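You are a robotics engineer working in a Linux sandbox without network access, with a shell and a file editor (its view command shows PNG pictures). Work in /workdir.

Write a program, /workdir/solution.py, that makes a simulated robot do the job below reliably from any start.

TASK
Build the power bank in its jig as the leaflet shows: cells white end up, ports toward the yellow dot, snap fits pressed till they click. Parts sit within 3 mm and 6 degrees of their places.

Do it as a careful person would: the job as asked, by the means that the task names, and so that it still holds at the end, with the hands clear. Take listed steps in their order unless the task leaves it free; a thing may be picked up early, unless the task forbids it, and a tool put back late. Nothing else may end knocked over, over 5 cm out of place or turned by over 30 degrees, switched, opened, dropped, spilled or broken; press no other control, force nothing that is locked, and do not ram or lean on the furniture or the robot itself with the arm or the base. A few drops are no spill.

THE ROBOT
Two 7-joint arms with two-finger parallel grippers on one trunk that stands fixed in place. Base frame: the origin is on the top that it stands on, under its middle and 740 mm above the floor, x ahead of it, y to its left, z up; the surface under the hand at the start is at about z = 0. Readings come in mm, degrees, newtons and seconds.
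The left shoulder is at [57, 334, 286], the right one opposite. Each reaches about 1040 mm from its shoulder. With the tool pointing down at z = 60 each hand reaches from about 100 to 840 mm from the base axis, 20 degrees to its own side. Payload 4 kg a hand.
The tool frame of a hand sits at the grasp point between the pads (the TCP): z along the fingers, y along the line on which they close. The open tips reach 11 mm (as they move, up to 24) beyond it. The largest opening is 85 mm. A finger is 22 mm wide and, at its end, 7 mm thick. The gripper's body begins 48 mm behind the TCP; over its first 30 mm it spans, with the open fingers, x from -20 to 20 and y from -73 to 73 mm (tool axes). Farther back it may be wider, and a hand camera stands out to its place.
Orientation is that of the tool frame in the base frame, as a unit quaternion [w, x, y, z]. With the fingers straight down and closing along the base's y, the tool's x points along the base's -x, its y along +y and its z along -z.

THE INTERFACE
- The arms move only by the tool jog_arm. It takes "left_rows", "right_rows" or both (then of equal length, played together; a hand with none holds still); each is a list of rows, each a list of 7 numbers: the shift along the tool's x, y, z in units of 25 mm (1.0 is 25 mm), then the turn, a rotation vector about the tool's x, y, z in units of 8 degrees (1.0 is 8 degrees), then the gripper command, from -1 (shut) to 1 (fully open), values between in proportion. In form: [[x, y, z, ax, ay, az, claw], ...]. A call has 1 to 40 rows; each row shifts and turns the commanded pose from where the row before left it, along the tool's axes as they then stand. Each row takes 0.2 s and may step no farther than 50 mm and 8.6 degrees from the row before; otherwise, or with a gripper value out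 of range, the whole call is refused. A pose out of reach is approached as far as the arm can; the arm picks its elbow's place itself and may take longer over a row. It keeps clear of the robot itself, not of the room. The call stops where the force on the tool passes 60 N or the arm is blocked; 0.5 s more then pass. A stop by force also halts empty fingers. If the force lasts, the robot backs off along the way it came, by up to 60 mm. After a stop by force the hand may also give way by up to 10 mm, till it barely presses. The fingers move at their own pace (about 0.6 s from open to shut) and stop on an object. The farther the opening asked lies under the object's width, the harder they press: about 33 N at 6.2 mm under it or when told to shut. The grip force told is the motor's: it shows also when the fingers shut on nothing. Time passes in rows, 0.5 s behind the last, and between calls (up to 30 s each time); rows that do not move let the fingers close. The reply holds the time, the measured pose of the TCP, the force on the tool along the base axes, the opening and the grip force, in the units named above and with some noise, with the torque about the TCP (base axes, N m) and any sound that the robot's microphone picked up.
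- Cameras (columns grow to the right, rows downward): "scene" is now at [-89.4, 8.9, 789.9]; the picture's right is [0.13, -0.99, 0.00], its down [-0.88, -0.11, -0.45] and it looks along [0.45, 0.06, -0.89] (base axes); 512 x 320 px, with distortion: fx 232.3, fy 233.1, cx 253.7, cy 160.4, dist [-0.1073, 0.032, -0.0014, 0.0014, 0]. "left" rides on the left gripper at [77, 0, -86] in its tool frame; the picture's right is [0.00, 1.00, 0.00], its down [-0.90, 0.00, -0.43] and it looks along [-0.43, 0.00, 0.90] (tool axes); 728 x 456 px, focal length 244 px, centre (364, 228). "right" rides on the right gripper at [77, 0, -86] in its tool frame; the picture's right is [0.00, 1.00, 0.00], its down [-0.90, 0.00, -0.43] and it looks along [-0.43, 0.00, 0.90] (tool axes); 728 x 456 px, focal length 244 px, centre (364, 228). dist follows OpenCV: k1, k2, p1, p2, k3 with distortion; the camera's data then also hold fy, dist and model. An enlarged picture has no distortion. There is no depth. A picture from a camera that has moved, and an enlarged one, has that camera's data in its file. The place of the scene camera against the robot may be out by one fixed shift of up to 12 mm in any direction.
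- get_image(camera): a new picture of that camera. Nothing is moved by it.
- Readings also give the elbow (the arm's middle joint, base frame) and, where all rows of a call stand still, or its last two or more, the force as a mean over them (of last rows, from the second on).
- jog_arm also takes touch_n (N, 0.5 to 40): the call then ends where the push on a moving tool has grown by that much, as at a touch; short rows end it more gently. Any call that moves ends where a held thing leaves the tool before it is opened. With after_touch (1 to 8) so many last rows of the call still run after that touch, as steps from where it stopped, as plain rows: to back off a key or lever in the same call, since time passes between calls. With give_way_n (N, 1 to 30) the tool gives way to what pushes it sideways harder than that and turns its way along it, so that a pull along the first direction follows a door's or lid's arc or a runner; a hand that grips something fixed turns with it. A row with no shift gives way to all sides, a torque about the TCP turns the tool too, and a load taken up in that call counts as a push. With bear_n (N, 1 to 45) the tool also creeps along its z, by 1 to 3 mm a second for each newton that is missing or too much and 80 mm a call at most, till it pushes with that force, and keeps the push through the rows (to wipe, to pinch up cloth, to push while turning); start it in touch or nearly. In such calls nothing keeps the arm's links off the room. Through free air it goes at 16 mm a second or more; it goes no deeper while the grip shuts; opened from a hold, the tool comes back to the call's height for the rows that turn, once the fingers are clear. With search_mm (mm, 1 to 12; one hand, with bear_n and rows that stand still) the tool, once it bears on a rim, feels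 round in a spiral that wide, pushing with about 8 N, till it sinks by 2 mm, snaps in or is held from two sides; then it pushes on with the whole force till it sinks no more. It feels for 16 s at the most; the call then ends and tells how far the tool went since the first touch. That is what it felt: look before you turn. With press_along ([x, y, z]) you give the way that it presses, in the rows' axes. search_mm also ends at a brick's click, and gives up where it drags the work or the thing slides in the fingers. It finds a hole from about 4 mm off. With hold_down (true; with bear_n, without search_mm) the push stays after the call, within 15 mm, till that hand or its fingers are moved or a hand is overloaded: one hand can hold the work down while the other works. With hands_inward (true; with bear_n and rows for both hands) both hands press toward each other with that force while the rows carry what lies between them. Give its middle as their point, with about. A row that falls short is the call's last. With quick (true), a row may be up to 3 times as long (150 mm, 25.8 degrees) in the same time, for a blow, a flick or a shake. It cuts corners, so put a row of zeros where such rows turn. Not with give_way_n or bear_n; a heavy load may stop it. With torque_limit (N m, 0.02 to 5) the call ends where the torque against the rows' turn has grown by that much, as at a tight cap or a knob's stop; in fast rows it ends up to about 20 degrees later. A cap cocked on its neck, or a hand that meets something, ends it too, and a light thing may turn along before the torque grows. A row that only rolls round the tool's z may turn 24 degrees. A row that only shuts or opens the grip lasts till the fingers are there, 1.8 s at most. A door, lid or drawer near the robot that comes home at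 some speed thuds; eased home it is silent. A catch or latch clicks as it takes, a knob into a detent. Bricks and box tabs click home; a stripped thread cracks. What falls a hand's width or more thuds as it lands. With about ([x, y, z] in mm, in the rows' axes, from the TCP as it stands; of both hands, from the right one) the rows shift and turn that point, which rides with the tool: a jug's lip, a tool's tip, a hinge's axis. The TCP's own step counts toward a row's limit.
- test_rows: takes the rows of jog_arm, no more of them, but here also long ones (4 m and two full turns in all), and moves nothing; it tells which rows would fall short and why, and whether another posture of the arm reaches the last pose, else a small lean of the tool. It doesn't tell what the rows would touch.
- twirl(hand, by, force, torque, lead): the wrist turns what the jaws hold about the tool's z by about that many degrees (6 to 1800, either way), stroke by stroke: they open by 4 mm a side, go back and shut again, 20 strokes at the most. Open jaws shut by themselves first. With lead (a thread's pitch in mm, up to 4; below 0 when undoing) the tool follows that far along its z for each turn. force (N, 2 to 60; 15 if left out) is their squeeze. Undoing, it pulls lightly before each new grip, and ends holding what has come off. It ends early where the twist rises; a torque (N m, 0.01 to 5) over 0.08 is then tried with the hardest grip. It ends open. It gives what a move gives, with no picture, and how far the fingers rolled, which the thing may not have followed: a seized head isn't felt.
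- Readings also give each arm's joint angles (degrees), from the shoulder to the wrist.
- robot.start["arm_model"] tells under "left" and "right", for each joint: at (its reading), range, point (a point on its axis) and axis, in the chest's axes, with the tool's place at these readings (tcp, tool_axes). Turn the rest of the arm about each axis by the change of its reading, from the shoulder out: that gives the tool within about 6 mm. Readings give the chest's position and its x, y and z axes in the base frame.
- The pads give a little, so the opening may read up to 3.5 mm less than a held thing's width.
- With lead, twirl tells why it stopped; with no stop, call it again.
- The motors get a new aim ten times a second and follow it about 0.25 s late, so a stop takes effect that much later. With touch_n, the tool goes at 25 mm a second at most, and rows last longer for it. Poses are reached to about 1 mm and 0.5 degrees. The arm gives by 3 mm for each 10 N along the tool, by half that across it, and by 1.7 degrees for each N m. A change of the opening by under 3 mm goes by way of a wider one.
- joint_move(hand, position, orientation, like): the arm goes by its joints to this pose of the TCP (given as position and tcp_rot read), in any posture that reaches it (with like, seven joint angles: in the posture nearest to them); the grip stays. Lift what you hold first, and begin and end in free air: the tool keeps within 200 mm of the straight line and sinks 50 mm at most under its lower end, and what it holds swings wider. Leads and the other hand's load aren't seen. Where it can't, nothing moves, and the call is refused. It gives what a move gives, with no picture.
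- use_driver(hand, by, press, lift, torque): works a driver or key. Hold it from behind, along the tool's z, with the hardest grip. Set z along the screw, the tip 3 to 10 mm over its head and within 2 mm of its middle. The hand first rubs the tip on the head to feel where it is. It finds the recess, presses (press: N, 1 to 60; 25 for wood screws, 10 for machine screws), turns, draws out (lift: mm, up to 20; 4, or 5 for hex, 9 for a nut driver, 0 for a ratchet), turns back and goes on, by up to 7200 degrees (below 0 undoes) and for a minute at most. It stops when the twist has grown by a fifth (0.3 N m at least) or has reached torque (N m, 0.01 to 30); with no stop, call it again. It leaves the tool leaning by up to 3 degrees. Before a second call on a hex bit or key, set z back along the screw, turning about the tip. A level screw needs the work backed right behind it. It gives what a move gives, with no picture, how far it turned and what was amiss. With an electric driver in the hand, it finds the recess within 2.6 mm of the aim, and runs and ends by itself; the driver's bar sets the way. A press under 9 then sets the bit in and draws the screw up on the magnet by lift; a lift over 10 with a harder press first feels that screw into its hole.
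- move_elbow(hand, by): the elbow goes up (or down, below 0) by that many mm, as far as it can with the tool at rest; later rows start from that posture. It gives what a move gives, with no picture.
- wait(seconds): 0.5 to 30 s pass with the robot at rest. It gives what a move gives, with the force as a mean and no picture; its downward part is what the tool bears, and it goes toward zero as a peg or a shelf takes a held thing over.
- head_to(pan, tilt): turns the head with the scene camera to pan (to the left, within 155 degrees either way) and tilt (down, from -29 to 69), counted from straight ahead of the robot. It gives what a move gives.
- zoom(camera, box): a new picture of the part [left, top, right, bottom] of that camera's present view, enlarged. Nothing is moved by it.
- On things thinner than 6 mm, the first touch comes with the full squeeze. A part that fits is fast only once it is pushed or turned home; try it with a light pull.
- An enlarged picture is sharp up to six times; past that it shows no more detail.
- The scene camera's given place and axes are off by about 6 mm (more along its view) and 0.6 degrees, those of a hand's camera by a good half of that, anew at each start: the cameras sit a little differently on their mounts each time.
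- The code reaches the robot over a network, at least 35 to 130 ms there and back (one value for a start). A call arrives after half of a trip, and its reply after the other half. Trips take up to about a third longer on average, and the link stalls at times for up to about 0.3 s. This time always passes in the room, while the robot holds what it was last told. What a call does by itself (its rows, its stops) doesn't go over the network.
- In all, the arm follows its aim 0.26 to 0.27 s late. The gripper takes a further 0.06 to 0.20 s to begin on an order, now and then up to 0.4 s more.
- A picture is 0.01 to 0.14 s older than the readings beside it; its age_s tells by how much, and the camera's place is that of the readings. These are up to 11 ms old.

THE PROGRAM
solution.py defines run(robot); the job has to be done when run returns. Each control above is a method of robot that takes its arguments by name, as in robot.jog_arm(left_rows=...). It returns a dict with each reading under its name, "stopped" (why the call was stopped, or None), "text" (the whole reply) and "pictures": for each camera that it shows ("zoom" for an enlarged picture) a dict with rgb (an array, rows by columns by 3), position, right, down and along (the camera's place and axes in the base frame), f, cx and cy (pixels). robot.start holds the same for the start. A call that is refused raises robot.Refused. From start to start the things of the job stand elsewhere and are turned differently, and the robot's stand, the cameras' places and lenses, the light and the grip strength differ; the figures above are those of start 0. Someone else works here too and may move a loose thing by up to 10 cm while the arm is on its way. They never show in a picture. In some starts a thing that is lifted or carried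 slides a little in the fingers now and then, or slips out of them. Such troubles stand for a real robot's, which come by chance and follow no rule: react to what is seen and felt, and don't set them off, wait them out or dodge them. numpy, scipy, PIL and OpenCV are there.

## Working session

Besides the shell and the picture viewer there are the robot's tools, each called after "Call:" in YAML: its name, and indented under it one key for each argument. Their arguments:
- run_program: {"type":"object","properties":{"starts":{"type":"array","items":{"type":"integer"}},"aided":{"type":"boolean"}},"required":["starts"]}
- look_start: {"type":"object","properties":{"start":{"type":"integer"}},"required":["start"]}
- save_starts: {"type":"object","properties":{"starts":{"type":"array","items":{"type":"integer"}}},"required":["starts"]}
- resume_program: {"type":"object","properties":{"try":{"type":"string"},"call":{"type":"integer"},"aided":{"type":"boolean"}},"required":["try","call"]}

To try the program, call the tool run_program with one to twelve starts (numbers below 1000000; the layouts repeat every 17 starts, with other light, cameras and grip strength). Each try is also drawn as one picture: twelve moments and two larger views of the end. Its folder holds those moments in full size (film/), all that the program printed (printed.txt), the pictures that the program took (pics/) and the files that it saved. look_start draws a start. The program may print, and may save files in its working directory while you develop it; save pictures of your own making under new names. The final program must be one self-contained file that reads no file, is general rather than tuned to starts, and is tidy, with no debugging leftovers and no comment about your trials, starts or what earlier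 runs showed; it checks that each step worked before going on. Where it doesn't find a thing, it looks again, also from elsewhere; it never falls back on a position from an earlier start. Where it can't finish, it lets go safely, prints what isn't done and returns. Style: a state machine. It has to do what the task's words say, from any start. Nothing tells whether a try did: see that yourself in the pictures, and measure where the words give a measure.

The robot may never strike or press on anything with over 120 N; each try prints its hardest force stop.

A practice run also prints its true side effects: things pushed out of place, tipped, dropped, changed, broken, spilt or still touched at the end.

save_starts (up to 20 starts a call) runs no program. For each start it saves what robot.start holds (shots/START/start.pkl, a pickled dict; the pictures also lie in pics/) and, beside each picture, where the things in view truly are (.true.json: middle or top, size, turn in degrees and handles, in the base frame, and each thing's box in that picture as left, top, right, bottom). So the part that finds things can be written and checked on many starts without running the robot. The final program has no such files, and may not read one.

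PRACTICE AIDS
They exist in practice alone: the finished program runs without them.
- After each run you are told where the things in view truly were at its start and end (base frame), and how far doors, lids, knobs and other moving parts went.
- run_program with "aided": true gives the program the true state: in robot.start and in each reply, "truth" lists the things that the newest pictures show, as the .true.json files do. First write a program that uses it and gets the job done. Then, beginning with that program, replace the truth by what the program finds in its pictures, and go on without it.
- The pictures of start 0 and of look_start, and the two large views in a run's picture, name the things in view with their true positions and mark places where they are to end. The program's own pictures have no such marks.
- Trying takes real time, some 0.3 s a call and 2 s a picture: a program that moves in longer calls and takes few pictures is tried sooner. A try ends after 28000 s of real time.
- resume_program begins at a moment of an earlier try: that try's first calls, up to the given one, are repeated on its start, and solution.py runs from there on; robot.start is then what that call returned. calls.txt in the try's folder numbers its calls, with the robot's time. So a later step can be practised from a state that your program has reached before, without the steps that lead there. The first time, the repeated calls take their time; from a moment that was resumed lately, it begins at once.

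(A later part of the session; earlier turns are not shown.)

```bash
cd /workdir && cat src/i_build.py
```

```text
# ------------------------------------------------------------------ the job

class State(Enum):
    """Each state is run by the Builder's method of that name, which returns the next state."""
    SURVEY = "survey"
    CHOOSE = "choose"
    SEARCH = "search"
    EXAMINE = "examine"
    GRASP = "take"
    CARRY = "carry"
    SET_DOWN = "set_down"
    INSERT = "insert"
    PRESS = "press"
    INSPECT = "inspect"
    ADVANCE = "advance"
    WITHDRAW = "withdraw"
    DONE = "done"


class Builder:
    STATES_PER_STEP = 70
    SURVEY_BOX = [154, 0, 574, 263]

    def __init__(self, robot):
        self.start, self.sounds = robot.start, []
        readings = dict(robot.start)
        self.arms = [Arm(robot, side, readings, self.sounds) for side in ("left", "right")]
        self.steps = [(kind, place) for kind in LEAFLET_STEPS for place in kind.places]
        self.bench = self.planner = None
        self.stations = {}         # where each arm waits while the other works
        self.arm = None            # the arm that is away from its station
        self.grasp = None
        self.held = None           # the pose in the tool's frame of what the arm holds
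        self.goal = None           # the pose that it is carried to
        self.lookouts = None       # the places from which a missing part is yet to be looked for
        self.budget = self.STATES_PER_STEP
        self.jams = 0
        self.doubts = []

    @property
    def kind(self):
        return self.steps[0][0]

    @property
    def place(self):
        return self.steps[0][1]

    def run(self):
        state = State.SURVEY
        while state is not State.DONE:
            self.budget -= 1
            if self.budget < 0 and state is not State.ADVANCE:
                state = State.WITHDRAW
            try:
                state = getattr(self, state.value)()
            except Trouble as trouble:
                print(f"{state.name}: {trouble}")
                state = self.recover(state)
        for doubt in self.doubts:
            print(doubt)
        left = ", ".join(kind.name for kind, _ in self.steps)
        print(f"Not built in: {left}." if left else "The power bank is built.")

    # Getting about

    def travel(self, goal):
        load = None if self.held is None else apply(self.held, self.grasp.thing.kind.corners)
        poses = self.planner.route(self.arm, goal, load)
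        if poses is None:
            raise Trouble("there is no clear way")
        self.arm.follow(poses)
        self.arm.settle(goal, 2.5)
        self.arm.raise_elbow()

    def fly(self, arm, goal):
        """A move high over everything, for as long as the bench is not known."""
        arm.follow(arm.course(arm.aim, goal))
        arm.settle(goal, 4)
        arm.raise_elbow()

    def work_with(self, arm):
        """Sends the other arm back to its station."""
        if self.arm not in (None, arm):
            self.travel(self.stations[self.arm])
        self.arm = arm

    def still_holds(self):
        return self.arm.width > max(self.grasp.width - 4.5, 2.5)

    # Finding the jig and the parts

    def survey(self):
        jig = self.locate_jig()
        x, y = jig.pose[:2, 3]
        overviews, jig_views = [], {}
        for arm in self.arms:
            self.stations[arm] = tool_down(340, y + 437 * arm.sign, 364, 90 * arm.sign)
            self.fly(arm, self.stations[arm])
            overviews.append((arm, arm.look(box=self.SURVEY_BOX)))
            arm.mat_hue = overviews[-1][1].ground_hue()
        for arm in self.arms:
            self.fly(arm, tool_down(340, y + 137 * arm.sign, 364, 90 * arm.sign))
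            overviews.append((arm, arm.look(box=self.SURVEY_BOX)))
            jig_views[arm] = []
            for yaw, aside, height in ((90, 70, 240), (180, 0, 140), (90, -50, 140), (0, 0, 140)):
                self.fly(arm, tool_down(x, y + aside * arm.sign, height, yaw * arm.sign))
                jig_views[arm].append(arm.look(jig.corners, 14))
            arm.rise(110, 45)
            self.fly(arm, self.stations[arm])
        jig.pose, errors, used, residue = calibrate(jig_views, jig.pose)
        if used < 3 or residue > 0.8:
            raise Trouble("the views of the jig do not agree")
        for arm, view in overviews:
            arm.mount_error = errors[arm]
            view.remount(arm.mount_error)
        self.bench = Bench(jig, [view for _, view in overviews])
        self.planner = Planner(self.bench, self.arms)
        return State.CHOOSE

    def locate_jig(self):
        views = [arm.view_of(self.start["pictures"][arm.side]) for arm in self.arms if not self.stations]
        found = [jig for jig in map(find_jig, views) if jig]
        for yaw, arm in product((90, 180, 20), self.arms):
            if not found:
                back = arm.aim
                self.fly(arm, tool_down(330, 110 * arm.sign, 380, yaw * arm.sign))
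                found = [jig for jig in [find_jig(arm.look(box=[64, 0, 664, 376]))] if jig]
                self.fly(arm, back if found else tool_down(340, 330 * arm.sign, 380, 90 * arm.sign))
        if not found:
            raise Trouble("the jig is not in sight")
        return max(found, key=attrgetter("score"))

    def choose(self):
        """Picks the next thing to take and goes to look at it."""
        if not self.steps:
            return State.WITHDRAW
        for grasp in (grasp for things in self.next_things() for grasp in islice(self.grasps_of(things), 25)):
            self.work_with(grasp.arm)
            grasp.arm.opening = grasp.opening
            for aside in (45, -45, 0):
                lookout = grasp.hover @ shift(0, aside, -50)
                poses = (self.is_clear(lookout) and self.is_clear(blend(lookout, grasp.hover, 0.5))
                         and self.planner.route(grasp.arm, lookout, then=[grasp.hover, grasp.tool]))
                if poses:
                    self.grasp = grasp
                    grasp.arm.follow(poses)
                    grasp.arm.raise_elbow()
                    return State.EXAMINE
        return State.SEARCH

    def next_things(self):
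        """Yields groups of things of which one is to be taken: first what is in the way, then the step's parts."""
        bench = self.bench
        parts = bench.parts(self.kind)
        urgent = bench.in_the_way(self.kind, self.place)
        if len(bench.built) < 2:
            urgent += self.planner.hemmed_in()
        for things in [[thing] for thing in urgent] + [parts]:
            yield from ([other] for thing in things for other in bench.lying_on(thing))
            yield things
            yield from ([other] for thing in things for other in self.planner.crowding(thing))

    def grasps_of(self, things):
        def favour(grasp):
            distance, angle = gap(grasp.arm.aim, grasp.hover)
            return 25 * (grasp.arm is self.arm) + 40 * (distance < 15 and angle < 10)

        own = all(thing.kind is self.kind for thing in things)
        for grasp in self.planner.grasps(things, favour):
            grasp.detours = max(grasp.detours, not own)
            yield grasp

    def is_clear(self, tool):
        return room_for(tool, hand_boxes(self.arm.opening), self.bench.obstacles()) > 6

    def search(self):
        """Looks for the step's part from one more place."""
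        if self.lookouts is None:
            self.lookouts = self.bench_lookouts()
        if not self.lookouts:
            return State.WITHDRAW
        point, height, yaw = self.lookouts.pop(0)
        options = []
        for arm, turned, back in product(self.arms, range(0, 360, 30), (-40, 40, 120, 200)):
            tool = tool_down(*point[:2], height, turned) @ shift(back)
            if arm.reaches(tool) and tool[0, 3] > 150:
                cost = arm.strain(tool) + 0.3 * abs(back + 40) + 0.2 * abs(wrap(turned - yaw * arm.sign))
                options.append((cost - 20 * (arm is self.arm), arm, tool))
        for _, arm, tool in sorted(options, key=itemgetter(0))[:12]:
            self.work_with(arm)
            poses = self.is_clear(tool) and self.planner.route(arm, tool)
            if poses:
                arm.follow(poses)
                arm.raise_elbow()
                view = arm.look([(*point[:2], 0)], 0.55 * height)
                self.bench.update(view)
                for level in {PLATE_TOP, *(thing.top for thing in self.bench.built[-2:])}:
                    if not self.bench.parts(self.kind):
                        self.bench.update(view, [(self.kind,)], level)
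                break
        return State.CHOOSE

    def bench_lookouts(self):
        """Points to look at all over the bench, each with the height and the heading to look from."""
        middle = self.bench.plate[:3, 3]
        points = [np.array([x, middle[1] + y]) for y in (-130, 130, -390, 390) for x in (190, 460)]
        return [(point, 290, yaw) for yaw in (20, 180) for point in points]

    # Taking a part

    def examine(self):
        """Looks at the chosen thing from two places, and plans its grasp anew."""
        arm, bench, sought = self.arm, self.bench, self.grasp.thing
        views = [arm.look(sought.corners, 55)]
        bench.update(views[0])
        thing = next((thing for thing in bench.parts(sought.kind) if thing is sought or thing.overlaps(sought)), None)
        if thing is not None:
            arm.settle(self.grasp.hover, 2.5)
            views.append(arm.look(thing.corners, 25))
            bench.loose.remove(thing)
            thing = measure(thing, views, bench.others())
        if thing is None or thing.score < 0.45:
            print(f"The {sought.kind.name} is not where it was seen.")
            arm.rise(90, 45)
            bench.update(arm.look([sought.middle], 150))
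            return State.CHOOSE
        thing.score = max(thing.score, 0.8)
        bench.loose = [other for other in bench.loose if other.kind is not thing.kind or not other.overlaps(thing)]
        bench.loose.append(thing)
        for other in bench.loose:
            if not other.examined and other.kind in LEAFLET_STEPS and other.distance_to(thing) < 22:
                closer = measure(other, views, bench.others(other))
                other.pose = closer.pose if closer.score > 0.55 else other.pose
        self.grasp = next(self.grasps_of([thing]), None)
        if self.grasp is None or self.grasp.arm is not arm or bench.lying_on(thing):
            return State.CHOOSE
        distance, angle = gap(arm.aim, self.grasp.hover)
        return State.GRASP if distance < 25 and angle < 25 else State.CHOOSE

    def take(self):
        arm, grasp = self.arm, self.grasp
        thing = grasp.thing
        arm.opening = grasp.opening
        arm.follow([grasp.hover], 25)
        arm.settle(grasp.hover @ shift(z=33))
        if arm.feel(grasp.tool, 5, 3) and gap(arm.now, grasp.tool)[0] > 2:
            raise Trouble(f"the fingers met something at the {thing.kind.name}")
        held = inv(arm.now) @ thing.pose
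        held[1, 3] = (inv(grasp.tool) @ thing.pose)[1, 3]
        held[:3, :3] = (inv(grasp.tool) @ thing.pose)[:3, :3]
        arm.set_fingers(0)
        if not self.still_holds() or arm.width > grasp.width + 2:
            arm.set_fingers(grasp.opening)
            raise Trouble(f"the fingers did not shut on the {thing.kind.name}")
        self.held, self.lookouts = held, None
        self.bench.loose.remove(thing)
        arm.rise(24, 8)
        return State.CARRY

    def carry(self):
        """Takes the held part over its place, or over a free spot, and looks how it sits in the fingers."""
        arm, grasp = self.arm, self.grasp
        kind = grasp.thing.kind
        self.goal = None if grasp.detours else self.planner.seat_for(arm, kind, self.held, grasp.width)
        if self.goal is None:
            grasp.detours = max(grasp.detours, 1)
            self.goal = self.free_spot()
        over = shift(z=15 + (20 if grasp.detours else kind.entry))
        if kind is CELL and not grasp.detours:
            over = shift(-42, 0, TRAVEL_HEIGHT - self.goal[2, 3])      # where the other cells do not hide it
        self.travel(over @ self.goal @ inv(self.held))
        fit = measure_held(kind, self.held, arm.look(apply(arm.aim @ self.held, kind.corners), 14))
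        if not self.still_holds():
            raise Trouble(f"the {kind.name} left the fingers")
        if fit.support > 0.35:
            self.held = fit.pose
        if grasp.detours:
            return State.SET_DOWN
        fits = self.planner.seat_for(arm, kind, self.held, grasp.width) is not None
        return State.INSERT if fits else State.CARRY

    def free_spot(self):
        kind = self.grasp.thing.kind
        for T in islice(self.planner.resting_places(self.grasp, self.held), 12):
            tool = T @ inv(self.held)
            if self.planner.route(self.arm, shift(z=35) @ tool, apply(self.held, kind.corners), [tool]):
                return T
        raise Trouble(f"there is no free spot for the {kind.name}")

    def set_down(self):
        arm, kind = self.arm, self.grasp.thing.kind
        tool = self.goal @ inv(self.held)
        tips = apply(tool, box_corners(hand_boxes(self.grasp.width)))[:, 2].min()
        arm.settle(shift(z=4 - min(tips, 0)) @ tool)
        arm.feel(shift(z=-4) @ tool, 2, 1)
        self.let_go()
        self.bench.loose.append(Thing(kind, self.goal, 0.8))
        arm.follow([arm.aim @ shift(z=-45)], 10)
        return State.CHOOSE

    def let_go(self):
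        self.arm.set_fingers(self.grasp.width + 9)
        self.held = None

    # Building it in

    def insert(self):
        """Lowers the part into its place; where it catches on a rim, the hand gives way and then feels round."""
        arm, kind = self.arm, self.kind
        tool = self.goal @ inv(self.held)

        def short_of_seat():
            return arm.now[2, 3] - tool[2, 3]

        self.sounds.clear()
        entry = shift(z=kind.entry + 3) @ tool
        arm.follow([shift(z=max(arm.aim[2, 3] - entry[2, 3], 0)) @ entry, entry], 25)
        arm.settle(entry)
        arm.feel(shift(z=-1.5) @ tool, 3, 1.3)
        if short_of_seat() > 1.8:
            arm.bear(7, 1.4 + short_of_seat() / 14)
        if short_of_seat() > 2.4 and self.jams and self.still_holds():
            arm.bear(8, search_mm=3)
        if not self.still_holds():
            raise Trouble(f"the {kind.name} left the fingers")
        if short_of_seat() > 2.4:
            self.jams += 1
            self.grasp.detours = int(self.jams % 3 == 0)
            raise Trouble(f"the {kind.name} stops {short_of_seat():.1f} mm short of its seat")
        self.let_go()
        arm.rise(kind.size[2] - kind.grip[1] + (7 if kind.press else 40))
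        return State.PRESS if kind.press else State.INSPECT

    def press(self):
        """Presses the part home with the finger tips, harder if it has not clicked, and feels its height."""
        arm, kind = self.arm, self.kind
        spots, height, opening, force = kind.press
        yaw = min((0, 180), key=lambda yaw: gap(arm.aim, self.bench.plate @ tool_down(0, 0, 0, yaw))[1])
        for force in (force, force + 8, force + 16):
            for x in spots:
                home = self.bench.plate @ tool_down(self.place + x, 0, kind.seat + height + finger_reach(opening), yaw)
                if arm.opening != opening:
                    arm.set_fingers(opening)
                arm.settle(shift(z=6) @ home, 1.3)
                if not arm.feel(shift(z=-3) @ home, 2, 1.5):
                    arm.rise(12)
                    return State.INSPECT
                proud = arm.bear(force, lift=7) - home[2, 3]
            clicked = self.sounds.count("snap") - self.sounds.count("pop") >= kind.snaps
            if clicked and proud < 1.2:
                return State.ADVANCE
        if proud < 1.2:
            self.doubts.append(f"The {kind.name} sits in its place, but no click was heard.")
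            return State.ADVANCE
        return State.INSPECT

    def inspect(self):
        """Looks whether the step's part sits in its place.  If it lies otherwise, it is taken up again."""
        arm, bench, kind = self.arm, self.bench, self.kind
        seated = Thing(kind, self.goal)
        arm.opening = kind.grip[2] + 14
        if kind is CELL and spot_share(kind, seated.pose, arm.look(seated.corners, 10)) > 0.55:
            return State.ADVANCE
        hover = shift(*seated.middle[:2] - arm.aim[:2, 3], seated.top + 70 - arm.aim[2, 3]) @ arm.aim
        views = []
        for tool in (hover @ shift(0, 45, -50), hover):
            self.travel(tool)
            views.append(arm.look(seated.corners, 30))
        thing = measure(seated, views, bench.others())
        if thing.score < 0.45:
            self.lookouts = [(seated.middle, 230, yaw) for yaw in (90, 180)] + self.bench_lookouts()
            return State.SEARCH
        distance, angle = gap(seated.pose, thing.pose)
        if distance < 3.5 and angle < 4 and self.jams < 2:
            self.jams += 1
            self.travel(shift(z=-35) @ hover)
            return State.PRESS if kind.press else State.ADVANCE
        bench.loose.append(thing)
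        return State.CHOOSE

    def advance(self):
        self.bench.built.append(Thing(self.kind, self.goal))
        self.steps.pop(0)
        self.budget, self.jams, self.lookouts = self.STATES_PER_STEP, 0, None
        return State.CHOOSE

    # When things go wrong, and at the end

    def recover(self, state):
        """Backs the working arm off and tells where to take the job up again."""
        if state is State.WITHDRAW:
            return State.DONE
        if state is State.SURVEY:
            self.budget -= self.STATES_PER_STEP // 3
            return State.SURVEY
        arm = self.arm
        lost = self.held is not None and not self.still_holds()
        try:
            if lost:
                self.let_go()
            arm.rise(max(self.kind.entry if state is State.INSERT else 0, 30) if arm.now[2, 3] < 200 else 5)
        except Trouble as trouble:
            print(trouble)
        if lost and state is State.INSERT:
            return State.INSPECT
        if lost:
            self.lookouts = [(arm.now[:3, 3], height, yaw) for height, yaw in ((230, 90), (320, 180))]
            self.lookouts += self.bench_lookouts()
            return State.SEARCH
        if self.held is not None:
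            return State.CARRY
        return State.INSPECT if state in (State.PRESS, State.INSPECT) else State.CHOOSE

    def withdraw(self):
        """Puts down what is still held and takes the hands clear of the work."""
        if self.held is not None:
            self.goal = self.free_spot()
            self.travel(shift(z=35) @ self.goal @ inv(self.held))
            self.set_down()
        if self.bench is not None:
            self.work_with(None)
        return State.DONE


def run(robot):
    Builder(robot).run()
```

```bash
cd /workdir && cat dev/log.py dev/r.py dev/build.sh dev/lg.sh dev/p.py dev/h.py dev/dv.py dev/data.py; ls; ls tries 2>/dev/null | tail -30; nproc; free -g
```

```text
# ---- development only
import pickle, time as _time, zlib, traceback
np.set_printoptions(precision=2, suppress=True, linewidth=200)
LOG = open('log.txt', 'w'); VIEWS = []; CUR = {}
def L(*a): print(*a, file=LOG, flush=True)
_print = print
def print(*a, **k):
    _print(*a, **k)
    if 'file' not in k: _print('   PRINT', *a, file=LOG, flush=True)
def _wrap(owner, name, after):
    old = owner[name] if isinstance(owner, dict) else getattr(owner, name)
    def new(*a, **k):
        t = _time.time(); r = old(*a, **k); after(r, _time.time() - t, *a, **k); return r
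    if isinstance(owner, dict): owner[name] = new
    else: setattr(owner, name, new)
def _th(t): return '%s %s yaw %.1f tilt %.1f lvl %.1f s %.2f' % (t.kind.name, t.middle.round(1), heading(t.pose[:3, 0]), np.degrees(np.arccos(np.clip(t.pose[2, 2], -1, 1))), t.level, t.score)
def _call(r, dt, arm, control, **k):
    CUR['n'] = CUR.get('n', 0) + 1
    if r.get('truth'): CUR['truth'] = r['truth']
    if control == 'test_rows':
        if 'every row is in reach' not in r['text']: L('     #%d test_rows' % CUR['n'], arm.side, r['text'][:230].replace('\n', ' '))
        return
    opts = {a: b for a, b in k.items() if a in ('touch_n', 'bear_n', 'give_way_n', 'search_mm')}
    if control in ('jog_arm', 'joint_move', 'move_elbow') or r.get('heard'):
        rows = k.get(arm.side + '_rows', [])
        L('     #%d %.1f %s %s n=%d' % (CUR['n'], r.get('time', 0), arm.side[0], control[:5], len(rows)), opts or '', arm.now[:3, 3], 'w %.1f' % arm.width, 'F', arm.reading('force'), ('HEARD ' + str(r['heard'])) if r.get('heard') else '', (r['stopped'] or '')[:200], ('E', arm.reading('elbow').round().tolist(), arm.reading('joint angles').round().tolist()) if len(rows) > 6 and not opts or control == 'move_elbow' else '')
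    if r.get('time', 0) > 1500: raise SystemError('dev time cap')
_wrap(Arm, 'call', _call)
def _view(r, dt, arm, picture):
    r.n = len(VIEWS)
    VIEWS.append(dict(side=arm.side, pic={**picture, 'rgb': cv2.imencode('.png', picture['rgb'])[1]}, tcp=arm.reading('position'), w=arm.width, err=arm.mount_error, hue=arm.mat_hue, state=CUR.get('state'), call=CUR.get('n'), truth=CUR.get('truth')))
    L('     view', r.n)
_wrap(Arm, 'view_of', _view)
CASES = []
def _dump(things): return [(t.kind.name, t.pose, t.score, t.examined) for t in things]
def _measure(r, dt, thing, views, others):
    CASES.append(('measure', [v.n for v in views], _dump([thing]), _dump(others), _dump([r]))); L('   measure case', len(CASES) - 1, _th(thing), '->', _th(r), '%.1fs' % dt)
_wrap(globals(), 'measure', _measure)
def _held(r, dt, kind, held, view):
    tr = [t for t in CUR.get('truth') or [] if kind.name.split()[-1] in t['name'] and np.linalg.norm(t['centre'] - apply(view.tool @ r.pose, kind.middle)) < 19]
    for t in tr: L('   truly off', apply(inv(view.tool), t['centre']) - apply(r.pose, kind.middle), 'from grip', apply(inv(view.tool), t['centre']) - apply(held, kind.middle), 'tilt', t.get('tilt'))
    CASES.append(('held', [view.n], kind.name, held, r.pose)); D = inv(shift(z=16)) @ r.pose @ inv(held) @ shift(z=16)
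    L('   held case', len(CASES) - 1, kind.name, 'moved', D[:3, 3], rotvec(D), 'support %.2f n %d %.1fs' % (r.support, r.count, dt))
_wrap(globals(), 'measure_held', _held)
_wrap(globals(), 'calibrate', lambda r, dt, *a: L('   calibrate', r[0][:3, 3], heading(r[0][:3, 0]), list(r[1].values()), r[2:], '%.1fs' % dt))
def _update(r, dt, bench, view, *a):
    new = [t for t in bench.loose if t not in CUR.get('loose', [])]; gone = [t for t in CUR.get('loose', []) if t not in bench.loose]
    CUR['loose'] = list(bench.loose); CASES.append(('update', [view.n], _dump(bench.others())))
    L('   update %.1fs' % dt, a[1:] or '', ''.join('\n      + ' + _th(t) for t in new), ''.join('\n      - ' + _th(t) for t in gone))
_wrap(Bench, 'update', _update)
def _state(name):
    old = getattr(Builder, name)
    def new(self):
        CUR['state'] = name
        if self.bench: CUR['loose'] = list(self.bench.loose)
        L('%s %s t=%.0f real=%.0f cpu=%.0f' % (name.upper(), '%s@%.0f' % (self.kind.name, self.place) if self.steps else '', self.arms[0].readings['time'], _time.time() - CUR['t0'], _time.process_time()))
        r = old(self); g = self.grasp
        if name in ('choose', 'examine') and g and r in (State.EXAMINE, State.GRASP):
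            L('   grasp', g.arm.side, _th(g.thing), 'tool', g.tool[:3, 3], 'yaw %.0f lean %.0f open %.0f w %.1f detours %d cost %.0f' % (tool_yaw(g.tool), np.degrees(np.arcsin(g.tool[2, 0])), g.opening, g.width, g.detours, g.cost))
        if name == 'carry': L('   goal', self.goal[:3, 3], 'tool z %.2f' % (self.goal @ inv(self.held))[2, 3])
        if name == 'press': L('   press home z %.2f' % (PLATE_TOP + self.kind.seat + self.kind.press[1] + finger_reach(self.kind.press[2])), self.sounds)
        return r
    setattr(Builder, name, new)
for _s in State:
    if _s is not State.DONE: _state(_s.value)
def run(robot):
    CUR['t0'] = _time.time(); CUR['truth'] = robot.start.get('truth')
    try: (experiment if 'experiment' in globals() and abs(robot.start['left_position'][0] - 471.1) < .06 and list(robot.start['left_force']) == [-0.1, -0.3, -0.3] else lambda r: Builder(r).run())(robot)
    except SystemError: print('dev time cap')
    except Exception: L(traceback.format_exc()); raise
    finally: pickle.dump((VIEWS, CASES), open('data.pkl', 'wb'))
from dv import *
K={k.name:k for k in LEAFLET_STEPS+FIXTURES+(JIG,LEAFLET,PILLAR)}
class Run:
    def __init__(s,name):
        f=glob.glob('/workdir/runs/*%s*/data.pkl'%name)[-1];s.V,s.C=pickle.load(open(f,'rb'))[:2]
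        s.err={d['side']:d['err'] for d in s.V}
    def view(s,n):
        d=s.V[n];pic={**d['pic'],'rgb':cv2.imdecode(d['pic']['rgb'],1)}
        return View(pic,d['tcp'],d['w'],s.err[d['side']],d['hue'])
def things(l): return [Thing(K[n],T,sc,ex) for n,T,sc,ex in l]
class Fake:
    class Refused(Exception): pass
    n=0
    def test_rows(s,**k): Fake.n+=1;return {'text':'every row is in reach'}
def builder(R,case,layout):
    th=things(R.C[case][2]);V=[R.view(n) for n,d in enumerate(R.V) if d['state']=='survey' and d['tcp'][2]>350 and d['call']]
    up=Bench.update;Bench.update=lambda *a:None;B=Bench(th[0],V);Bench.update=up
    rest=th[5:];B.built=[t for t in rest if t.score==1.0 and not t.examined];B.loose=[t for t in rest if t not in B.built]
    f=Fake();f.start=pickle.load(open(f'/workdir/shots/{layout}/start.pkl','rb'));b=Builder(f);b.bench=B;b.planner=Planner(B,b.arms);b.steps=b.steps[len(B.built):]
    for a in b.arms: b.stations[a]=a.aim=tool_down(340,B.plate[1,3]+437*a.sign,364,90*a.sign);a.present_twist=lambda a=a:a.twist_of(a.aim)
    return b
#!/bin/bash
cd /workdir; cat src/[a-y]_*.py "$@" > solution.py; python3 -m py_compile solution.py
#!/bin/bash
# lg.sh run from_pattern lines
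awk -v p="$2" 'f||$0~p{f=1;print}' runs/$1/log.txt | grep -v "^     view\|update 0\.[0-9]s *$" | head -${3:-80} | sed 's/stopped in row \([0-9]*\) ([a-z]* hand): the force on the tool changed.*/TOUCH \1/; s/jog_a/j/; s/  */ /g; s/ real=.*//; s/ yaw 0.0 tilt 0.0//g; s/tilt 0.0 lvl 0.0 //g; s/touch_n/t/; s/, .give_way_n.: 1//' | cut -c1-${4:-160}
from data import *
class FakeRobot: pass
K={k.name:k for k in LEAFLET_STEPS+FIXTURES}
for l in [int(a) for a in sys.argv[1:]] or sorted(RUNS):
    D,TR=load(l);J=jig_of(l);V=[d['v'] for d in D if d['tag']=='survey']
    Bench.update=lambda *a:None
    B=Bench(Thing(JIG,J),V);B.loose=[Thing(K[n],T,s,True) for n,T,s in pickle.load(open(f'/workdir/dev/found{l}.pkl','rb'))]
    R=pickle.load(open(f'/workdir/shots/{l}/start.pkl','rb'));A=[Arm(None,s,R,[]) for s in('left','right')];P=Planner(B,A);out=[];t=time.time()
    for th in B.loose:
        if th.kind is BOARD and l in (13,15,16): th.pose=shift(z=10)@th.pose
    for th in list(P.hemmed_in()):
        g=next(P.grasps([th]));B.loose.remove(th);T=next(P.resting_places(g,inv(g.tool)@th.pose),None);out.append('EARLY %s %s lean %.0f cost %.0f -> %s'%(th.kind.name,th.middle.round(),np.degrees(np.arcsin(g.tool[2,0])),g.cost,T[:2,3].round()));B.loose.append(Thing(th.kind,T,1,True))
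    for kind in LEAFLET_STEPS:
        for place in kind.places:
            w=B.in_the_way(kind,place)
            if w: out.append('%s blocked by %s'%(kind.name,[x.kind.name for x in w]))
            g=next(P.grasps(B.parts(kind)),None)
            if g is None: out.append('NONE %s %s'%(kind.name,[(x.middle.round(),[o.kind.name for o in P.crowding(x)]) for x in B.parts(kind)]));continue
            if B.lying_on(g.thing): out.append('%s under %s'%(kind.name,[x.kind.name for x in B.lying_on(g.thing)]))
            if g.detours or g.cost>110: 
                out.append('%s %s %s det %d lean %.0f cost %.0f'%(kind.name,g.thing.middle.round(),g.arm.side,g.detours,np.degrees(np.arcsin(g.tool[2,0])),g.cost))
            B.loose.remove(g.thing);held=inv(g.tool)@g.thing.pose
            if g.detours:
                t1=time.time();T=next(P.resting_places(g,held),None);out[-1]+=' -> %s %.1fs'%(None if T is None else T[:2,3].round(),time.time()-t1)
            B.built.append(Thing(kind,B.plate@shift(place,0,kind.seat)))
    print('== %d %.1fs'%(l,time.time()-t),*out,sep='\n   ')
from r import *
import time,collections
rows=collections.defaultdict(list)
for f in sorted(glob.glob('/workdir/runs/%s/data.pkl'%(sys.argv[1] if len(sys.argv)>1 else '01[89]_start[34]*'))):
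    name=f.split('/')[-2];R=Run(name)
    for i,c in enumerate(R.C):
        if c[0]!='held': continue
        kind=K[c[2]];v=R.view(c[1][0]);t=time.time();fit=measure_held(kind,c[3],v);dt=time.time()-t
        tr=[x for x in R.V[c[1][0]]['truth'] or [] if kind.name.split()[-1] in x['name'] and np.linalg.norm(x['centre']-apply(v.tool@c[3],kind.middle))<32]
        tr=sorted(tr,key=lambda x:np.linalg.norm(x['centre']-apply(v.tool@c[3],kind.middle)))[:1]
        e=apply(inv(v.tool),tr[0]['centre'])-apply(fit.pose,kind.middle) if tr else np.zeros(3)
        rows[kind.name].append((*e,fit.support,dt))
        if abs(e).max()>1.5 or fit.support<.7: print(name,i,kind.name,'err',e,'sup %.2f n %d'%(fit.support,fit.count),'rot',rotvec(fit.pose@inv(c[3])),tr and tr[0].get('tilt'))
for k,r in rows.items(): r=np.array(r);print('%-18s n %d'%(k,len(r)),'mean',r[:,:3].mean(0),'sd',r[:,:3].std(0),'min sup %.2f dt %.1f'%(r[:,3].min(),r[:,4].mean()))
import sys,glob,pickle,os
sys.path.insert(0,'/workdir/dev')
exec(compile(''.join(open(f).read() for f in sorted(glob.glob('/workdir/src/[a-y]_*.py'))),'/workdir/all.py','exec'))
open('/workdir/all.py','w').write(''.join(open(f).read() for f in sorted(glob.glob('/workdir/src/[a-y]_*.py'))))
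np.set_printoptions(precision=2,suppress=True,linewidth=170)
PAL=np.array([(110,150,110),(70,100,70),(255,255,255),(170,170,170),(0,0,0),(70,90,200),(160,0,220),(230,0,0),(0,200,200),(0,100,0),(255,255,0),(255,140,0),(140,90,40)],np.uint8)
def grid(ims,c,fn='/tmp/m.png',sc=1):
    ims=[np.ascontiguousarray(i) for i in ims]
    h=max(i.shape[0] for i in ims);w=max(i.shape[1] for i in ims)
    ims=[cv2.copyMakeBorder(i,0,h-i.shape[0],0,w-i.shape[1],0) for i in ims]
    while len(ims)%c: ims.append(ims[0]*0)
    o=np.vstack([np.hstack(ims[i:i+c]) for i in range(0,len(ims),c)])[...,::-1]
    cv2.imwrite(fn,cv2.resize(o,None,fx=sc,fy=sc,interpolation=cv2.INTER_AREA) if sc!=1 else o)

def draw(im,kind,T,v,col=(255,0,0),cover=()):
    P,D=visible_edges(kind,T,v,cover)
    for u,w in v.project(apply(T,P)): cv2.circle(im,(int((u-.5)*8),int((w-.5)*8)),6,col,-1,cv2.LINE_AA,3)
    return im
def img(v,g=.75): return ((v.rgb/255)**g*255).astype(np.uint8).copy()
from dv import *
import time
RUNS={int(f.split('start')[1].split('/')[0])%17:f for f in sorted(glob.glob('/workdir/runs/01[234]_start*/data.pkl'))}
NAMES={'purple cell':CELL,'red cell holder':RED_HOLDER,'white bottom cap':BOTTOM_CAP,'black cell holder':BLACK_HOLDER,'charge board':BOARD,'torch reflector':REFLECTOR,'teal sleeve':SLEEVE,'white top cap':TOP_CAP,'orange button':BUTTON,'yellow torch lens':LENS,'dust stopper':STOPPER}
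def load(l,err=None):
    D,T=pickle.load(open(RUNS[l],'rb'))
    if err is None and os.path.exists(f'/workdir/dev/cal{l}.pkl'): err=pickle.load(open(f'/workdir/dev/cal{l}.pkl','rb'))[1]
    hue={}
    for d in D:
        d['v']=v=View(d['pic'],d['tcp'],d['w'],np.zeros(6) if err is None else err[d['side']],hue.get(d['side']))
        if d['tag']=='start': v.labels;hue[d['side']]=v.mat_hue
    return D,T
def jig_of(l): return pickle.load(open(f'/workdir/dev/cal{l}.pkl','rb'))[0]
def closeups(kind):
    out=[]
    for l,t,pic,tcp,w,side,hue in pickle.load(open('/workdir/dev/close_%s.pkl'%kind.name.replace(' ','_'),'rb')):
        err=pickle.load(open(f'/workdir/dev/cal{l}.pkl','rb'))[1][side]
        x,y,_=t['centre']
        out.append((l,t,View(pic,tcp,w,err,hue),flat(x,y,t['foot_top_z'][0],t['yaw']+180)))
    return out
__pycache__
all.py
dev
pics
runs
shots
solution.py
src
start0
2
               total        used        free      shared  buff/cache   available
Mem:               3           0           3           0           0           3
Swap:              0           0           0
```

View /workdir/start0/pics/000_scene.png

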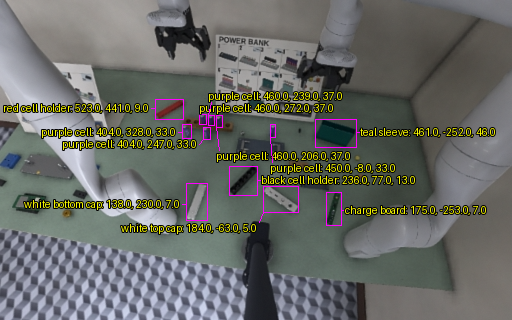

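```bash
cd /workdir && ls runs; ls runs/019_start41; dev/lg.sh 019_start41 "^SURVEY" 130 200
```

```text
002_start1
003_start0
004_start0
005_start0
006_start0
007_start0
008_start0
009_start0
010_start0
011_start0
012_start17
012_start2
013_start18
013_start20
013_start21
013_start22
013_start23
013_start24
013_start26
013_start27
014_start25
014_start28
014_start29
014_start30
014_start31
014_start32
014_start33
015_start23
016_start23
017_start23
018_start34
018_start43
019_start0
019_start35
019_start36
019_start37
019_start38
019_start39
019_start40
019_start41
calls.txt
data.pkl
film
film.png
log.txt
pics
printed.txt
solution.py
SURVEY bottom cap@0 t=0
 #1 9.0 l j n=18 [340.5 360.4 365.5] w 85.1 F [-0.4 -0.6 0.9] ('E', [27.0, 327.0, 706.0], [-16.0, -4.0, -9.0, 100.0, -1.0, 84.0, 98.0])
 #4 14.7 r j n=18 [ 340.2 -511.8 364.9] w 85.0 F [ 0. -0.9 -0.5] ('E', [33.0, -444.0, 691.0], [-97.0, 17.0, -82.0, 91.0, 16.0, 87.0, 104.0])
 #7 19.8 l j n=11 [341.5 60.4 363.6] w 85.1 F [ 0. 0.2 -1.3] ('E', [152.0, 307.0, 696.0], [17.0, 13.0, -34.0, 83.0, 7.0, 86.0, 39.0])
 #10 22.5 l j n=5 [378.5 -6.4 241.7] w 85.1 F [-0.3 -0.5 -0.4] 
 #13 27.1 l j n=14 [378.3 -75.6 141.3] w 85.1 F [ 0.3 -1.3 0.8] ('E', [235.0, 144.0, 620.0], [48.0, 37.0, -6.0, 86.0, 5.0, 57.0, -56.0])
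 #16 32.3 l j n=13 [ 378.8 -126.4 141.8] w 85.1 F [ 0.3 -0.3 -0.3] ('E', [292.0, 147.0, 584.0], [39.0, 45.0, -30.0, 76.0, 23.0, 65.0, 18.0])
 #19 37.1 l j n=14 [378. -76.4 141.9] w 85.1 F [-0.5 -0.2 -0.3] ('E', [347.0, 213.0, 571.0], [24.0, 48.0, -53.0, 85.0, 40.0, 67.0, 97.0])
 #20 39.0 l move_ n=0 [377.9 -76.5 141.9] w 85.1 F [-0.3 -0.1 0.5] ('E', [265.0, 168.0, 617.0], [40.0, 39.0, -20.0, 86.0, 14.0, 58.0, 116.0])
 #23 41.4 l j n=3 [377.4 -75.8 252.2] w 85.1 F [-0.2 -0.1 0. ] 
 #24 46.0 l j n=16 [341. 362.7 365. ] w 85.1 F [-0.4 0. 0.7] ('E', [29.0, 338.0, 705.0], [-0.0, -4.0, 6.0, 100.0, 0.0, 84.0, 96.0])
 #25 48.7 r j n=10 [ 339.4 -213.9 364.3] w 85.0 F [-0.5 0.3 -1. ] ('E', [48.0, -321.0, 708.0], [-102.0, 0.0, -121.0, 96.0, 0.0, 84.0, 71.0])
 #28 51.6 r j n=5 [ 378.2 -147.1 239.6] w 85.0 F [-0.4 -0.7 0.4] 
 #31 56.4 r j n=15 [377.9 -76.4 139.6] w 85.0 F [ 0.6 0.4 -0.1] ('E', [103.0, -48.0, 600.0], [-101.0, -42.0, -112.0, 107.0, -44.0, 63.0, 7.0])
 #32 59.0 r move_ n=0 [378. -76.4 139.6] w 85.0 F [ 0.8 -0.9 0. ] ('E', [175.0, -185.0, 662.0], [-134.0, -26.0, -166.0, 108.0, -9.0, 47.0, -26.0])
 #35 63.4 r j n=13 [377.6 -25.2 139.9] w 85.0 F [-0.1 -0.2 -0.4] ('E', [155.0, -130.0, 641.0], [-120.0, -31.0, -152.0, 102.0, -18.0, 52.0, 66.0])
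 #38 68.0 r j n=14 [377.2 -75.9 139.8] w 85.0 F [ 0. -0.7 0.3] ('E', [169.0, -173.0, 663.0], [-130.0, -26.0, -159.0, 108.0, -13.0, 48.0, 157.0])
 #41 70.4 r j n=3 [377.1 -76.9 249.6] w 85.0 F [-0.4 0.3 0.4] 
 #42 74.2 r j n=16 [ 340.5 -512.9 363.1] w 85.0 F [ 0. -0.3 0.7] ('E', [118.0, -293.0, 699.0], [-159.0, -9.0, -113.0, 92.0, -8.0, 85.0, 137.0])
 calibrate [380.11 -70.04 0. ] 90.02496179504124 [array([ 2.77, 0.52, 0.59, -0.19, 0.4 , -0.08]), array([ 0.81, -1.47, 5.97, -0.18, 0.06, -0.14])] (4, 0.21038224151230514) 35.4s
 update 5.3s 
 + cell rack [461.4 159.5 11. ] yaw 90.0 s 0.67
 + cell [435.5 289.6 33. ] lvl 0.0 s 0.90
 + cell [298.8 242. 33. ] lvl 0.0 s 0.81
 + bottom cap [154.6 162.8 7. ] yaw 118.5 s 0.74 
 update 6.5s 
 + top cap [ 467. -340.1 5. ] yaw 27.0 s 0.99
 + torch lens [ 314.7 -380.1 4.5] lvl 0.0 s 0.93 
 update 12.2s 
 + cell rack [459.9 154.7 11. ] yaw 90.0 s 0.88
 + cell [431.4 -29. 33. ] lvl 0.0 s 0.82
 + cell [383.4 136.5 33. ] lvl 0.0 s 0.85
 + cell [294.6 125.7 33. ] lvl 0.0 s 0.80
 + cell [462.3 140.3 33. ] lvl 0.0 s 0.66
 + red cell holder [247.2 -16.1 9.2] yaw 157.5 s 0.99
 + black cell holder [ 222.1 -112.7 12.5] yaw 168.0 s 0.93
 + dust stopper [47.5 -8.7 7. ] yaw 84.0 s 0.51
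 + dust stopper [47.2 10.5 7. ] yaw 100.0 s 0.55 
 - cell rack [461.4 159.5 11. ] yaw 90.0 s 0.67
 update 5.6s 
 + sleeve [ 460. -174.1 46. ] yaw 84.0 s 0.98
 + charge board [ 240.7 -292.6 6.5] yaw 180.0 s 0.84
 + stopper stand [ 325.7 -223.1 5. ] yaw 90.0 s 0.92
 + board rest [ 254.9 -287.7 6. ] yaw 90.0 s 0.71
 + button [ 382.1 -191.7 4.5] lvl 0.0 s 0.92
 + torch reflector [ 104.8 -271.4 7.4] yaw -28.0 tilt 90.0 lvl 0.0 s 0.72
 + dust stopper [ 203.6 -164.2 7. ] yaw 108.0 s 0.75
 + dust stopper [ 368.9 -249.3 7. ] yaw 92.0 s 0.69 
 - dust stopper [47.5 -8.7 7. ] yaw 84.0 s 0.51
 - dust stopper [47.2 10.5 7. ] yaw 100.0 s 0.55
CHOOSE bottom cap@0 t=74
 #44 110.9 r j n=28 [194.9 184.4 126.4] w 40.3 F [-0.3 0.6 0. ] ('E', [42.0, -39.0, 592.0], [-90.0, -43.0, -149.0, 83.0, -24.0, 61.0, 65.0])
 grasp right bottom cap [154.6 162.8 7. ] yaw 118.5 s 0.74 tool [154.56 162.85 25.29] yaw -62 lean -0 open 40 w 28.0 detours 0 cost 19
EXAMINE bottom cap@0 t=111
 update 5.1s 
 #47 117.8 r j n=3 [155. 162.2 76.9] w 40.3 F [0.3 0.4 1.3] 
 measure case 5 bottom cap [154.6 162.8 7. ] yaw 118.5 s 0.74 -> bottom cap [155. 163. 7.] yaw 119.4 s 0.86 2.4s
 grasp right bottom cap [155. 163. 7.] yaw 119.4 s 0.86 tool [155. 162.98 25.29] yaw -61 lean -0 open 40 w 28.0 detours 0 cost -53
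TAKE bottom cap@0 t=119
 #50 121.9 r j n=1 [155.4 162.6 77.4] w 40.3 F [-0.6 0.4 -0.1] 
 #51 122.9 r j n=2 [155.3 163.7 44.1] w 40.3 F [ 0.4 -1.1 0.1] 
 #52 123.8 r joint n=0 [154.9 162.4 44.9] w 40.3 F [-0.3 -0.5 -0.2] 
 #53 125.8 r j n=7 {'t': 5} [155.2 162.1 24.9] w 40.3 F [0.3 0.3 0. ] 
 #54 127.2 r j n=2 [155.2 162.8 25.1] w 27.6 F [ 0.7 0.6 -0.3] 
 #55 128.4 r j n=3 [155.1 163.5 49.8] w 27.6 F [-0.6 -0.1 -0.7] 
CARRY bottom cap@0 t=128
 #57 132.1 r j n=15 [381.4 -71.8 56.2] w 27.6 F [ 0.1 -0.5 -0.6] ('E', [177.0, -83.0, 607.0], [-119.0, -40.0, -143.0, 111.0, -36.0, 41.0, 88.0])
 truly off [-0.73 -0.29 0.02] from grip [-1.22 -0.04 0.6 ] tilt 0
 held case 6 bottom cap moved [-0.48 0.25 0.58] [ 0. -0.23 -0.04] support 0.90 n 250 1.9s
 goal [380.11 -70.04 12. ] tool z 37.48
INSERT bottom cap@0 t=133
 #60 136.0 r j n=2 [380. -70.8 45.5] w 27.6 F [-0.5 -1.2 -0.5] 
 #61 138.2 r j n=8 {'t': 3} [379.8 -70.3 38.2] w 27.6 F [ 0.4 -0.4 0.4] TOUCH 8
 #62 139.4 r j n=2 [379.8 -70.4 38.1] w 37.1 F [0.7 0.4 1. ] 
 #63 140.4 r j n=2 [380. -70.4 58.2] w 37.1 F [0.6 0.3 0.3] 
PRESS bottom cap@0 t=140
 #64 141.8 r j n=2 [380. -70.4 58.2] w 0.0 F [0. 0.3 0.3] 
 #65 142.5 r j n=1 [379.7 -70.5 51. ] w 0.0 F [-0.4 0.9 -0.6] 
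 #66 144.2 r j n=7 {'t': 2} [380.3 -69.8 47.1] w 0.0 F [-1. -0.6 0.6] TOUCH 6
 #67 146.0 r j n=6 {'bear_n': 24} [380.9 -69.5 45.6] w 0.0 F [-0.2 -0.6 22.7] HEARD snap 
 #68 147.0 r joint n=0 [381.3 -69.7 53. ] w 0.0 F [0.2 0.1 0. ] 
 press home z 45.80 ['snap']
ADVANCE bottom cap@0 t=147
CHOOSE black cell holder@0 t=147
 #70 153.5 r j n=19 [ 213.3 -157.4 139.5] w 34.8 F [0. 0.4 0.3] ('E', [-31.0, -136.0, 647.0], [-68.0, -30.0, -88.0, 136.0, -40.0, 52.0, -5.0])
 #71 156.2 r move_ n=0 [ 213.4 -157.4 139.5] w 34.8 F [-0.2 -0.4 0.8] ('E', [57.0, -261.0, 698.0], [-102.0, -8.0, -140.0, 137.0, -9.0, 37.0, -44.0])
 grasp right black cell holder [ 222.1 -112.7 12.5] yaw 168.0 s 0.93 tool [ 222.07 -112.71 33.11] yaw -192 lean -0 open 35 w 22.9 detours 0 cost 9
EXAMINE black cell holder@0 t=156
 update 1.5s 
 #74 159.9 r j n=3 [ 221.9 -113.5 88.2] w 34.8 F [ 0.6 0. -0.7] 
 measure case 8 black cell holder [ 222.1 -112.7 12.5] yaw 168.0 s 0.93 -> black cell holder [ 222.4 -113.5 12.5] yaw 167.3 s 0.85 3.3s
 grasp right black cell holder [ 222.4 -113.5 12.5] yaw 167.3 s 0.85 tool [ 222.44 -113.53 33.11] yaw -193 lean -0 open 35 w 22.9 detours 0 cost -26
TAKE black cell holder@0 t=161
 #77 164.4 r j n=1 [ 222.9 -113.7 90.3] w 34.8 F [ 1.1 0. -0.3] 
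 #78 165.4 r j n=2 [ 222.4 -114. 56.3] w 34.8 F [ 0.4 -1. -1.1] 
 #79 167.6 r j n=8 {'t': 5} [ 222.6 -113.4 32.2] w 34.8 F [ 0.3 -0.5 -0.3] 
 #80 169.0 r j n=2 [ 223. -113.1 33.6] w 23.3 F [ 0. 0. -0.2] 
 #81 170.4 r j n=4 [ 222.8 -113.3 56.6] w 23.3 F [ 0.3 0.4 -0.4] 
CARRY black cell holder@0 t=170
 #83 175.3 r j n=21 [380.9 -68.9 72.9] w 23.3 F [-0.1 0.5 0.2] ('E', [190.0, -118.0, 625.0], [-125.0, -36.0, -152.0, 111.0, -25.0, 40.0, 78.0])
 truly off [-0.22 -0.16 -0.61] from grip [-0.96 0.28 0.7 ] tilt 0
 held case 9 black cell holder moved [-0.72 0.44 1.31] [ 0. -0.39 -0.06] support 0.89 n 423 2.1s
 goal [380.11 -70.04 22.2 ] tool z 55.71
INSERT black cell holder@0 t=176
 #86 179.8 r j n=2 [379.6 -68.1 61.8] w 23.3 F [ 0. -0.2 -1.2] 
 #87 180.7 r joint n=0 [379.9 -69.4 62.4] w 23.3 F [ 0. -0.1 0.3] 
 #88 183.0 r j n=7 {'t': 3} [380.1 -69.1 55.7] w 23.3 F [ 1.4 1.5 -1.2] HEARD snap TOUCH 7
 #89 184.2 r j n=2 [380. -70.1 56.7] w 31.6 F [-0.3 -0.6 -0.6] 
 #90 185.2 r j n=2 [379. -69.7 79. ] w 31.6 F [-0.1 0.4 -0.4] 
PRESS black cell holder@0 t=185
 #91 186.4 r j n=2 [379. -69.6 79. ] w 7.5 F [ 0.1 0. -0.4] 
 #92 187.2 r j n=1 [379.5 -70.7 76.6] w 7.5 F [0.1 0.2 0.4] 
 #93 189.1 r j n=7 {'t': 2} [379.4 -70.1 71.7] w 7.5 F [0. 0.3 0. ] TOUCH 7
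 #94 190.9 r j n=6 {'bear_n': 18} [379.6 -70.2 71.5] w 7.5 F [-1.2 -0.3 18.1] 
 #95 191.8 r joint n=0 [379.7 -69.7 78.6] w 7.5 F [ 0.7 0.2 -0.3] 
 press home z 71.53 ['snap']
ADVANCE black cell holder@0 t=192
CHOOSE cell@-51 t=192
 #97 195.3 r j n=7 [473. -46.7 181.1] w 30.3 F [-0.5 0.5 0.6] ('E', [190.0, -104.0, 615.0], [-124.0, -38.0, -138.0, 85.0, -26.0, 67.0, 57.0])
 grasp right cell [431.4 -29. 33. ] lvl 0.0 s 0.82 tool [431.39 -29.01 66.33] yaw -112 lean -0 open 30 w 18.3 detours 0 cost -13
EXAMINE cell@-51 t=195
 update 6.4s 
 #100 203.5 r j n=3 [432.4 -29.5 130.9] w 30.3 F [-0.7 0. -1. ] 
 measure case 11 cell [431.4 -29. 33. ] lvl 0.0 s 0.82 -> cell [432.5 -28.8 33. ] lvl 0.0 s 0.91 0.8s
 grasp right cell [432.5 -28.8 33. ] lvl 0.0 s 0.91 tool [432.52 -28.79 66.33] yaw -112 lean -0 open 30 w 18.3 detours 0 cost -59
TAKE cell@-51 t=205
 #103 206.4 r j n=1 [432.3 -28.6 130.9] w 30.3 F [0.3 0.1 0.3] 
 #104 207.4 r j n=2 [433. -29.5 97.9] w 30.3 F [ 0.4 -0.2 -0.1] 
 #105 208.3 r joint n=0 [432.1 -28.9 96.9] w 30.3 F [-0.1 0.7 -0.1] 
 #106 211.1 r j n=11 {'t': 5} [432.7 -28.5 66.5] w 30.3 F [-0.7 0.6 -0.5] 
```

```bash
cd /workdir && grep -n "test_rows\|PRINT" runs/019_start37/log.txt | cut -c1-330 | head -12; grep -c . runs/019_start37/log.txt; grep -h "not where" runs/019_*/printed.txt | sort | uniq -c; cat dev/exp1.py; cat dev/ed.py
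```

```text
486:     #350 test_rows left left hand would fall short: row 13, 14, 15, 16, 17 (row 13: the arm would meet the other arm; short by 25.0 mm and 1.0 degrees; another posture of the arm reaches the last pose)
487:     #351 test_rows left left hand would fall short: row 18, 19, 20, 21 (row 18: the arm would meet the other arm; short by 25.0 mm and 3.0 degrees; another posture of the arm reaches the last pose)
488:     #352 test_rows left left hand would fall short: row 22, 23, 24, 25 (row 22: the arm would meet the other arm; short by 26.0 mm and 3.0 degrees; another posture of the arm reaches the last pose)
489:     #353 test_rows left left hand would fall short: row 12, 13, 14, 15, 16 (row 12: the arm would meet the other arm; short by 32.0 mm and 1.0 degrees; another posture of the arm reaches the last pose)
490:     #354 test_rows left left hand would fall short: row 15, 16, 17, 18, 19, 20 (row 15: the arm would meet the other arm; short by 19.0 mm and 1.0 degrees; another posture of the arm reaches the last pose)
491:     #355 test_rows left left hand would fall short: row 20, 21, 22, 23, 24, 25 (row 20: the arm would meet the other arm; short by 24.0 mm and 2.0 degrees; another posture of the arm reaches the last pose)
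492:     #356 test_rows left left hand would fall short: row 11, 12, 13 (row 11: the arm would meet the other arm; short by 4.0 mm and 0.0 degrees; another posture of the arm reaches the last pose)
493:     #357 test_rows left left hand would fall short: row 15, 16, 17 (row 15: the arm would meet the other arm; short by 9.0 mm and 1.0 degrees; another posture of the arm reaches the last pose)
494:     #358 test_rows left left hand would fall short: row 20, 21, 22 (row 20: the arm would meet the other arm; short by 10.0 mm and 1.0 degrees; another posture of the arm reaches the last pose)
496:   PRINT CHOOSE: the left arm fell short by 26 mm and 0 degrees
499:     #362 test_rows left left hand would fall short: row 2, 3, 4, 5, 6, 7 (row 2: the arm would meet the other arm; short by 22.0 mm and 0.0 degrees; another posture of the arm reaches the last pose)
500:     #363 test_rows left left hand would fall short: row 8, 9, 10, 11 (row 8: the arm would meet the other arm; short by 19.0 mm and 2.0 degrees; another posture of the arm reaches the last pose)
1023
      1 The black cell holder is not where it was seen.
      3 The dust stopper is not where it was seen.
      3 The top cap is not where it was seen.
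      1 The torch lens is not where it was seen.

def experiment(robot):
    b = Builder(robot); l, r = b.arms
    b.fly(l, tool_down(340, 500, 364, 90))
    def sweep(a, tag, p0, p1, yaw, lean, n=30):
        mk = lambda p: flat(*p, 1, yaw) @ turn('y', 180 + lean) @ shift(11 * np.sign(lean), 0, -24)
        P = [np.array(p0) + (np.array(p1) - p0) * t for t in np.linspace(0, 1, n)]
        first = a.course(a.aim, shift(z=100) @ mk(P[0])); first = first[:-1][::len(first) // 5 + 1] + first[-1:]
        pre = a.rows(first, 400, 60); rows = a.rows(first + [mk(p) for p in P], 400, 60); t = _time.time()
        try: txt = robot.test_rows(**{a.side + '_rows': rows[:40]})['text']
        except robot.Refused as e: txt = str(e)
        m = re.search(r'row (\d+):', txt); k = int(m.group(1)) - 1 - len(pre) if m else None
        L(tag, a.side, 'yaw', yaw, 'lean', lean, 'twist %.0f' % a.twist_of(mk(P[-1])), 'first bad', None if k is None else ('pre' if k < 0 else P[k].round()), txt[txt.find('(row'):][:75] if m else '', '%.1fs' % (_time.time() - t))
    b.fly(r, tool_down(250, -60, 200, -90))
    for yaw, lean in ((-90, 0), (0, 0), (-45, 0), (-135, 0), (180, 0), (180, 15), (180, 30), (180, 45), (180, -15), (180, -30), (180, -45), (0, 15), (0, -15), (0, 30), (0, -30), (0, 45), (-45, 30), (-45, -30), (-135, 30), (-135, -30)):
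        sweep(r, 'post', (150, 0), (5, 0), yaw, lean)
    for y in (-60, -120):
        for yaw in (-90, 0, 180): sweep(r, 'post y%d' % y, (150, y), (-24, y), yaw, 0)
    for yaw in (-90, 0, 180, -45): sweep(r, 'left pillar', (260, 334), (115, 334), yaw, 0)
    for yaw in (-90, 0, 180, -45): sweep(r, 'left pillar side', (57, 120), (57, 265), yaw, 0)
    for yaw in (-90, 180): sweep(r, 'own pillar', (400, -334), (110, -334), yaw, 0)
    b.fly(r, tool_down(200, -30, 160, -90)); r.look(box=[0, 0, 728, 456]); b.fly(r, tool_down(200, -30, 160, -180)); r.look(box=[0, 0, 728, 456]); b.fly(r, tool_down(200, -30, 300, -20)); r.look(box=[0, 0, 728, 456])
    for p, yaw in (((400, -100), -90), ((400, -100), -200), ((400, -100), -10), ((300, 200), -90), ((300, 200), -170), ((350, -400), -90), ((350, -400), -250), ((500, -300), -50)):
        r.follow(r.course(r.aim, tool_down(*p, 250, yaw))); r.call('move_elbow', hand='right', by=300)
def sub(f,a,b,n=1):
    f='/workdir/src/'+f if '/' not in f else f
    s=open(f).read();assert s.count(a)>=1,(f,a);assert n is None or s.count(a)==n,(f,a,s.count(a));open(f,'w').write(s.replace(a,b))
```

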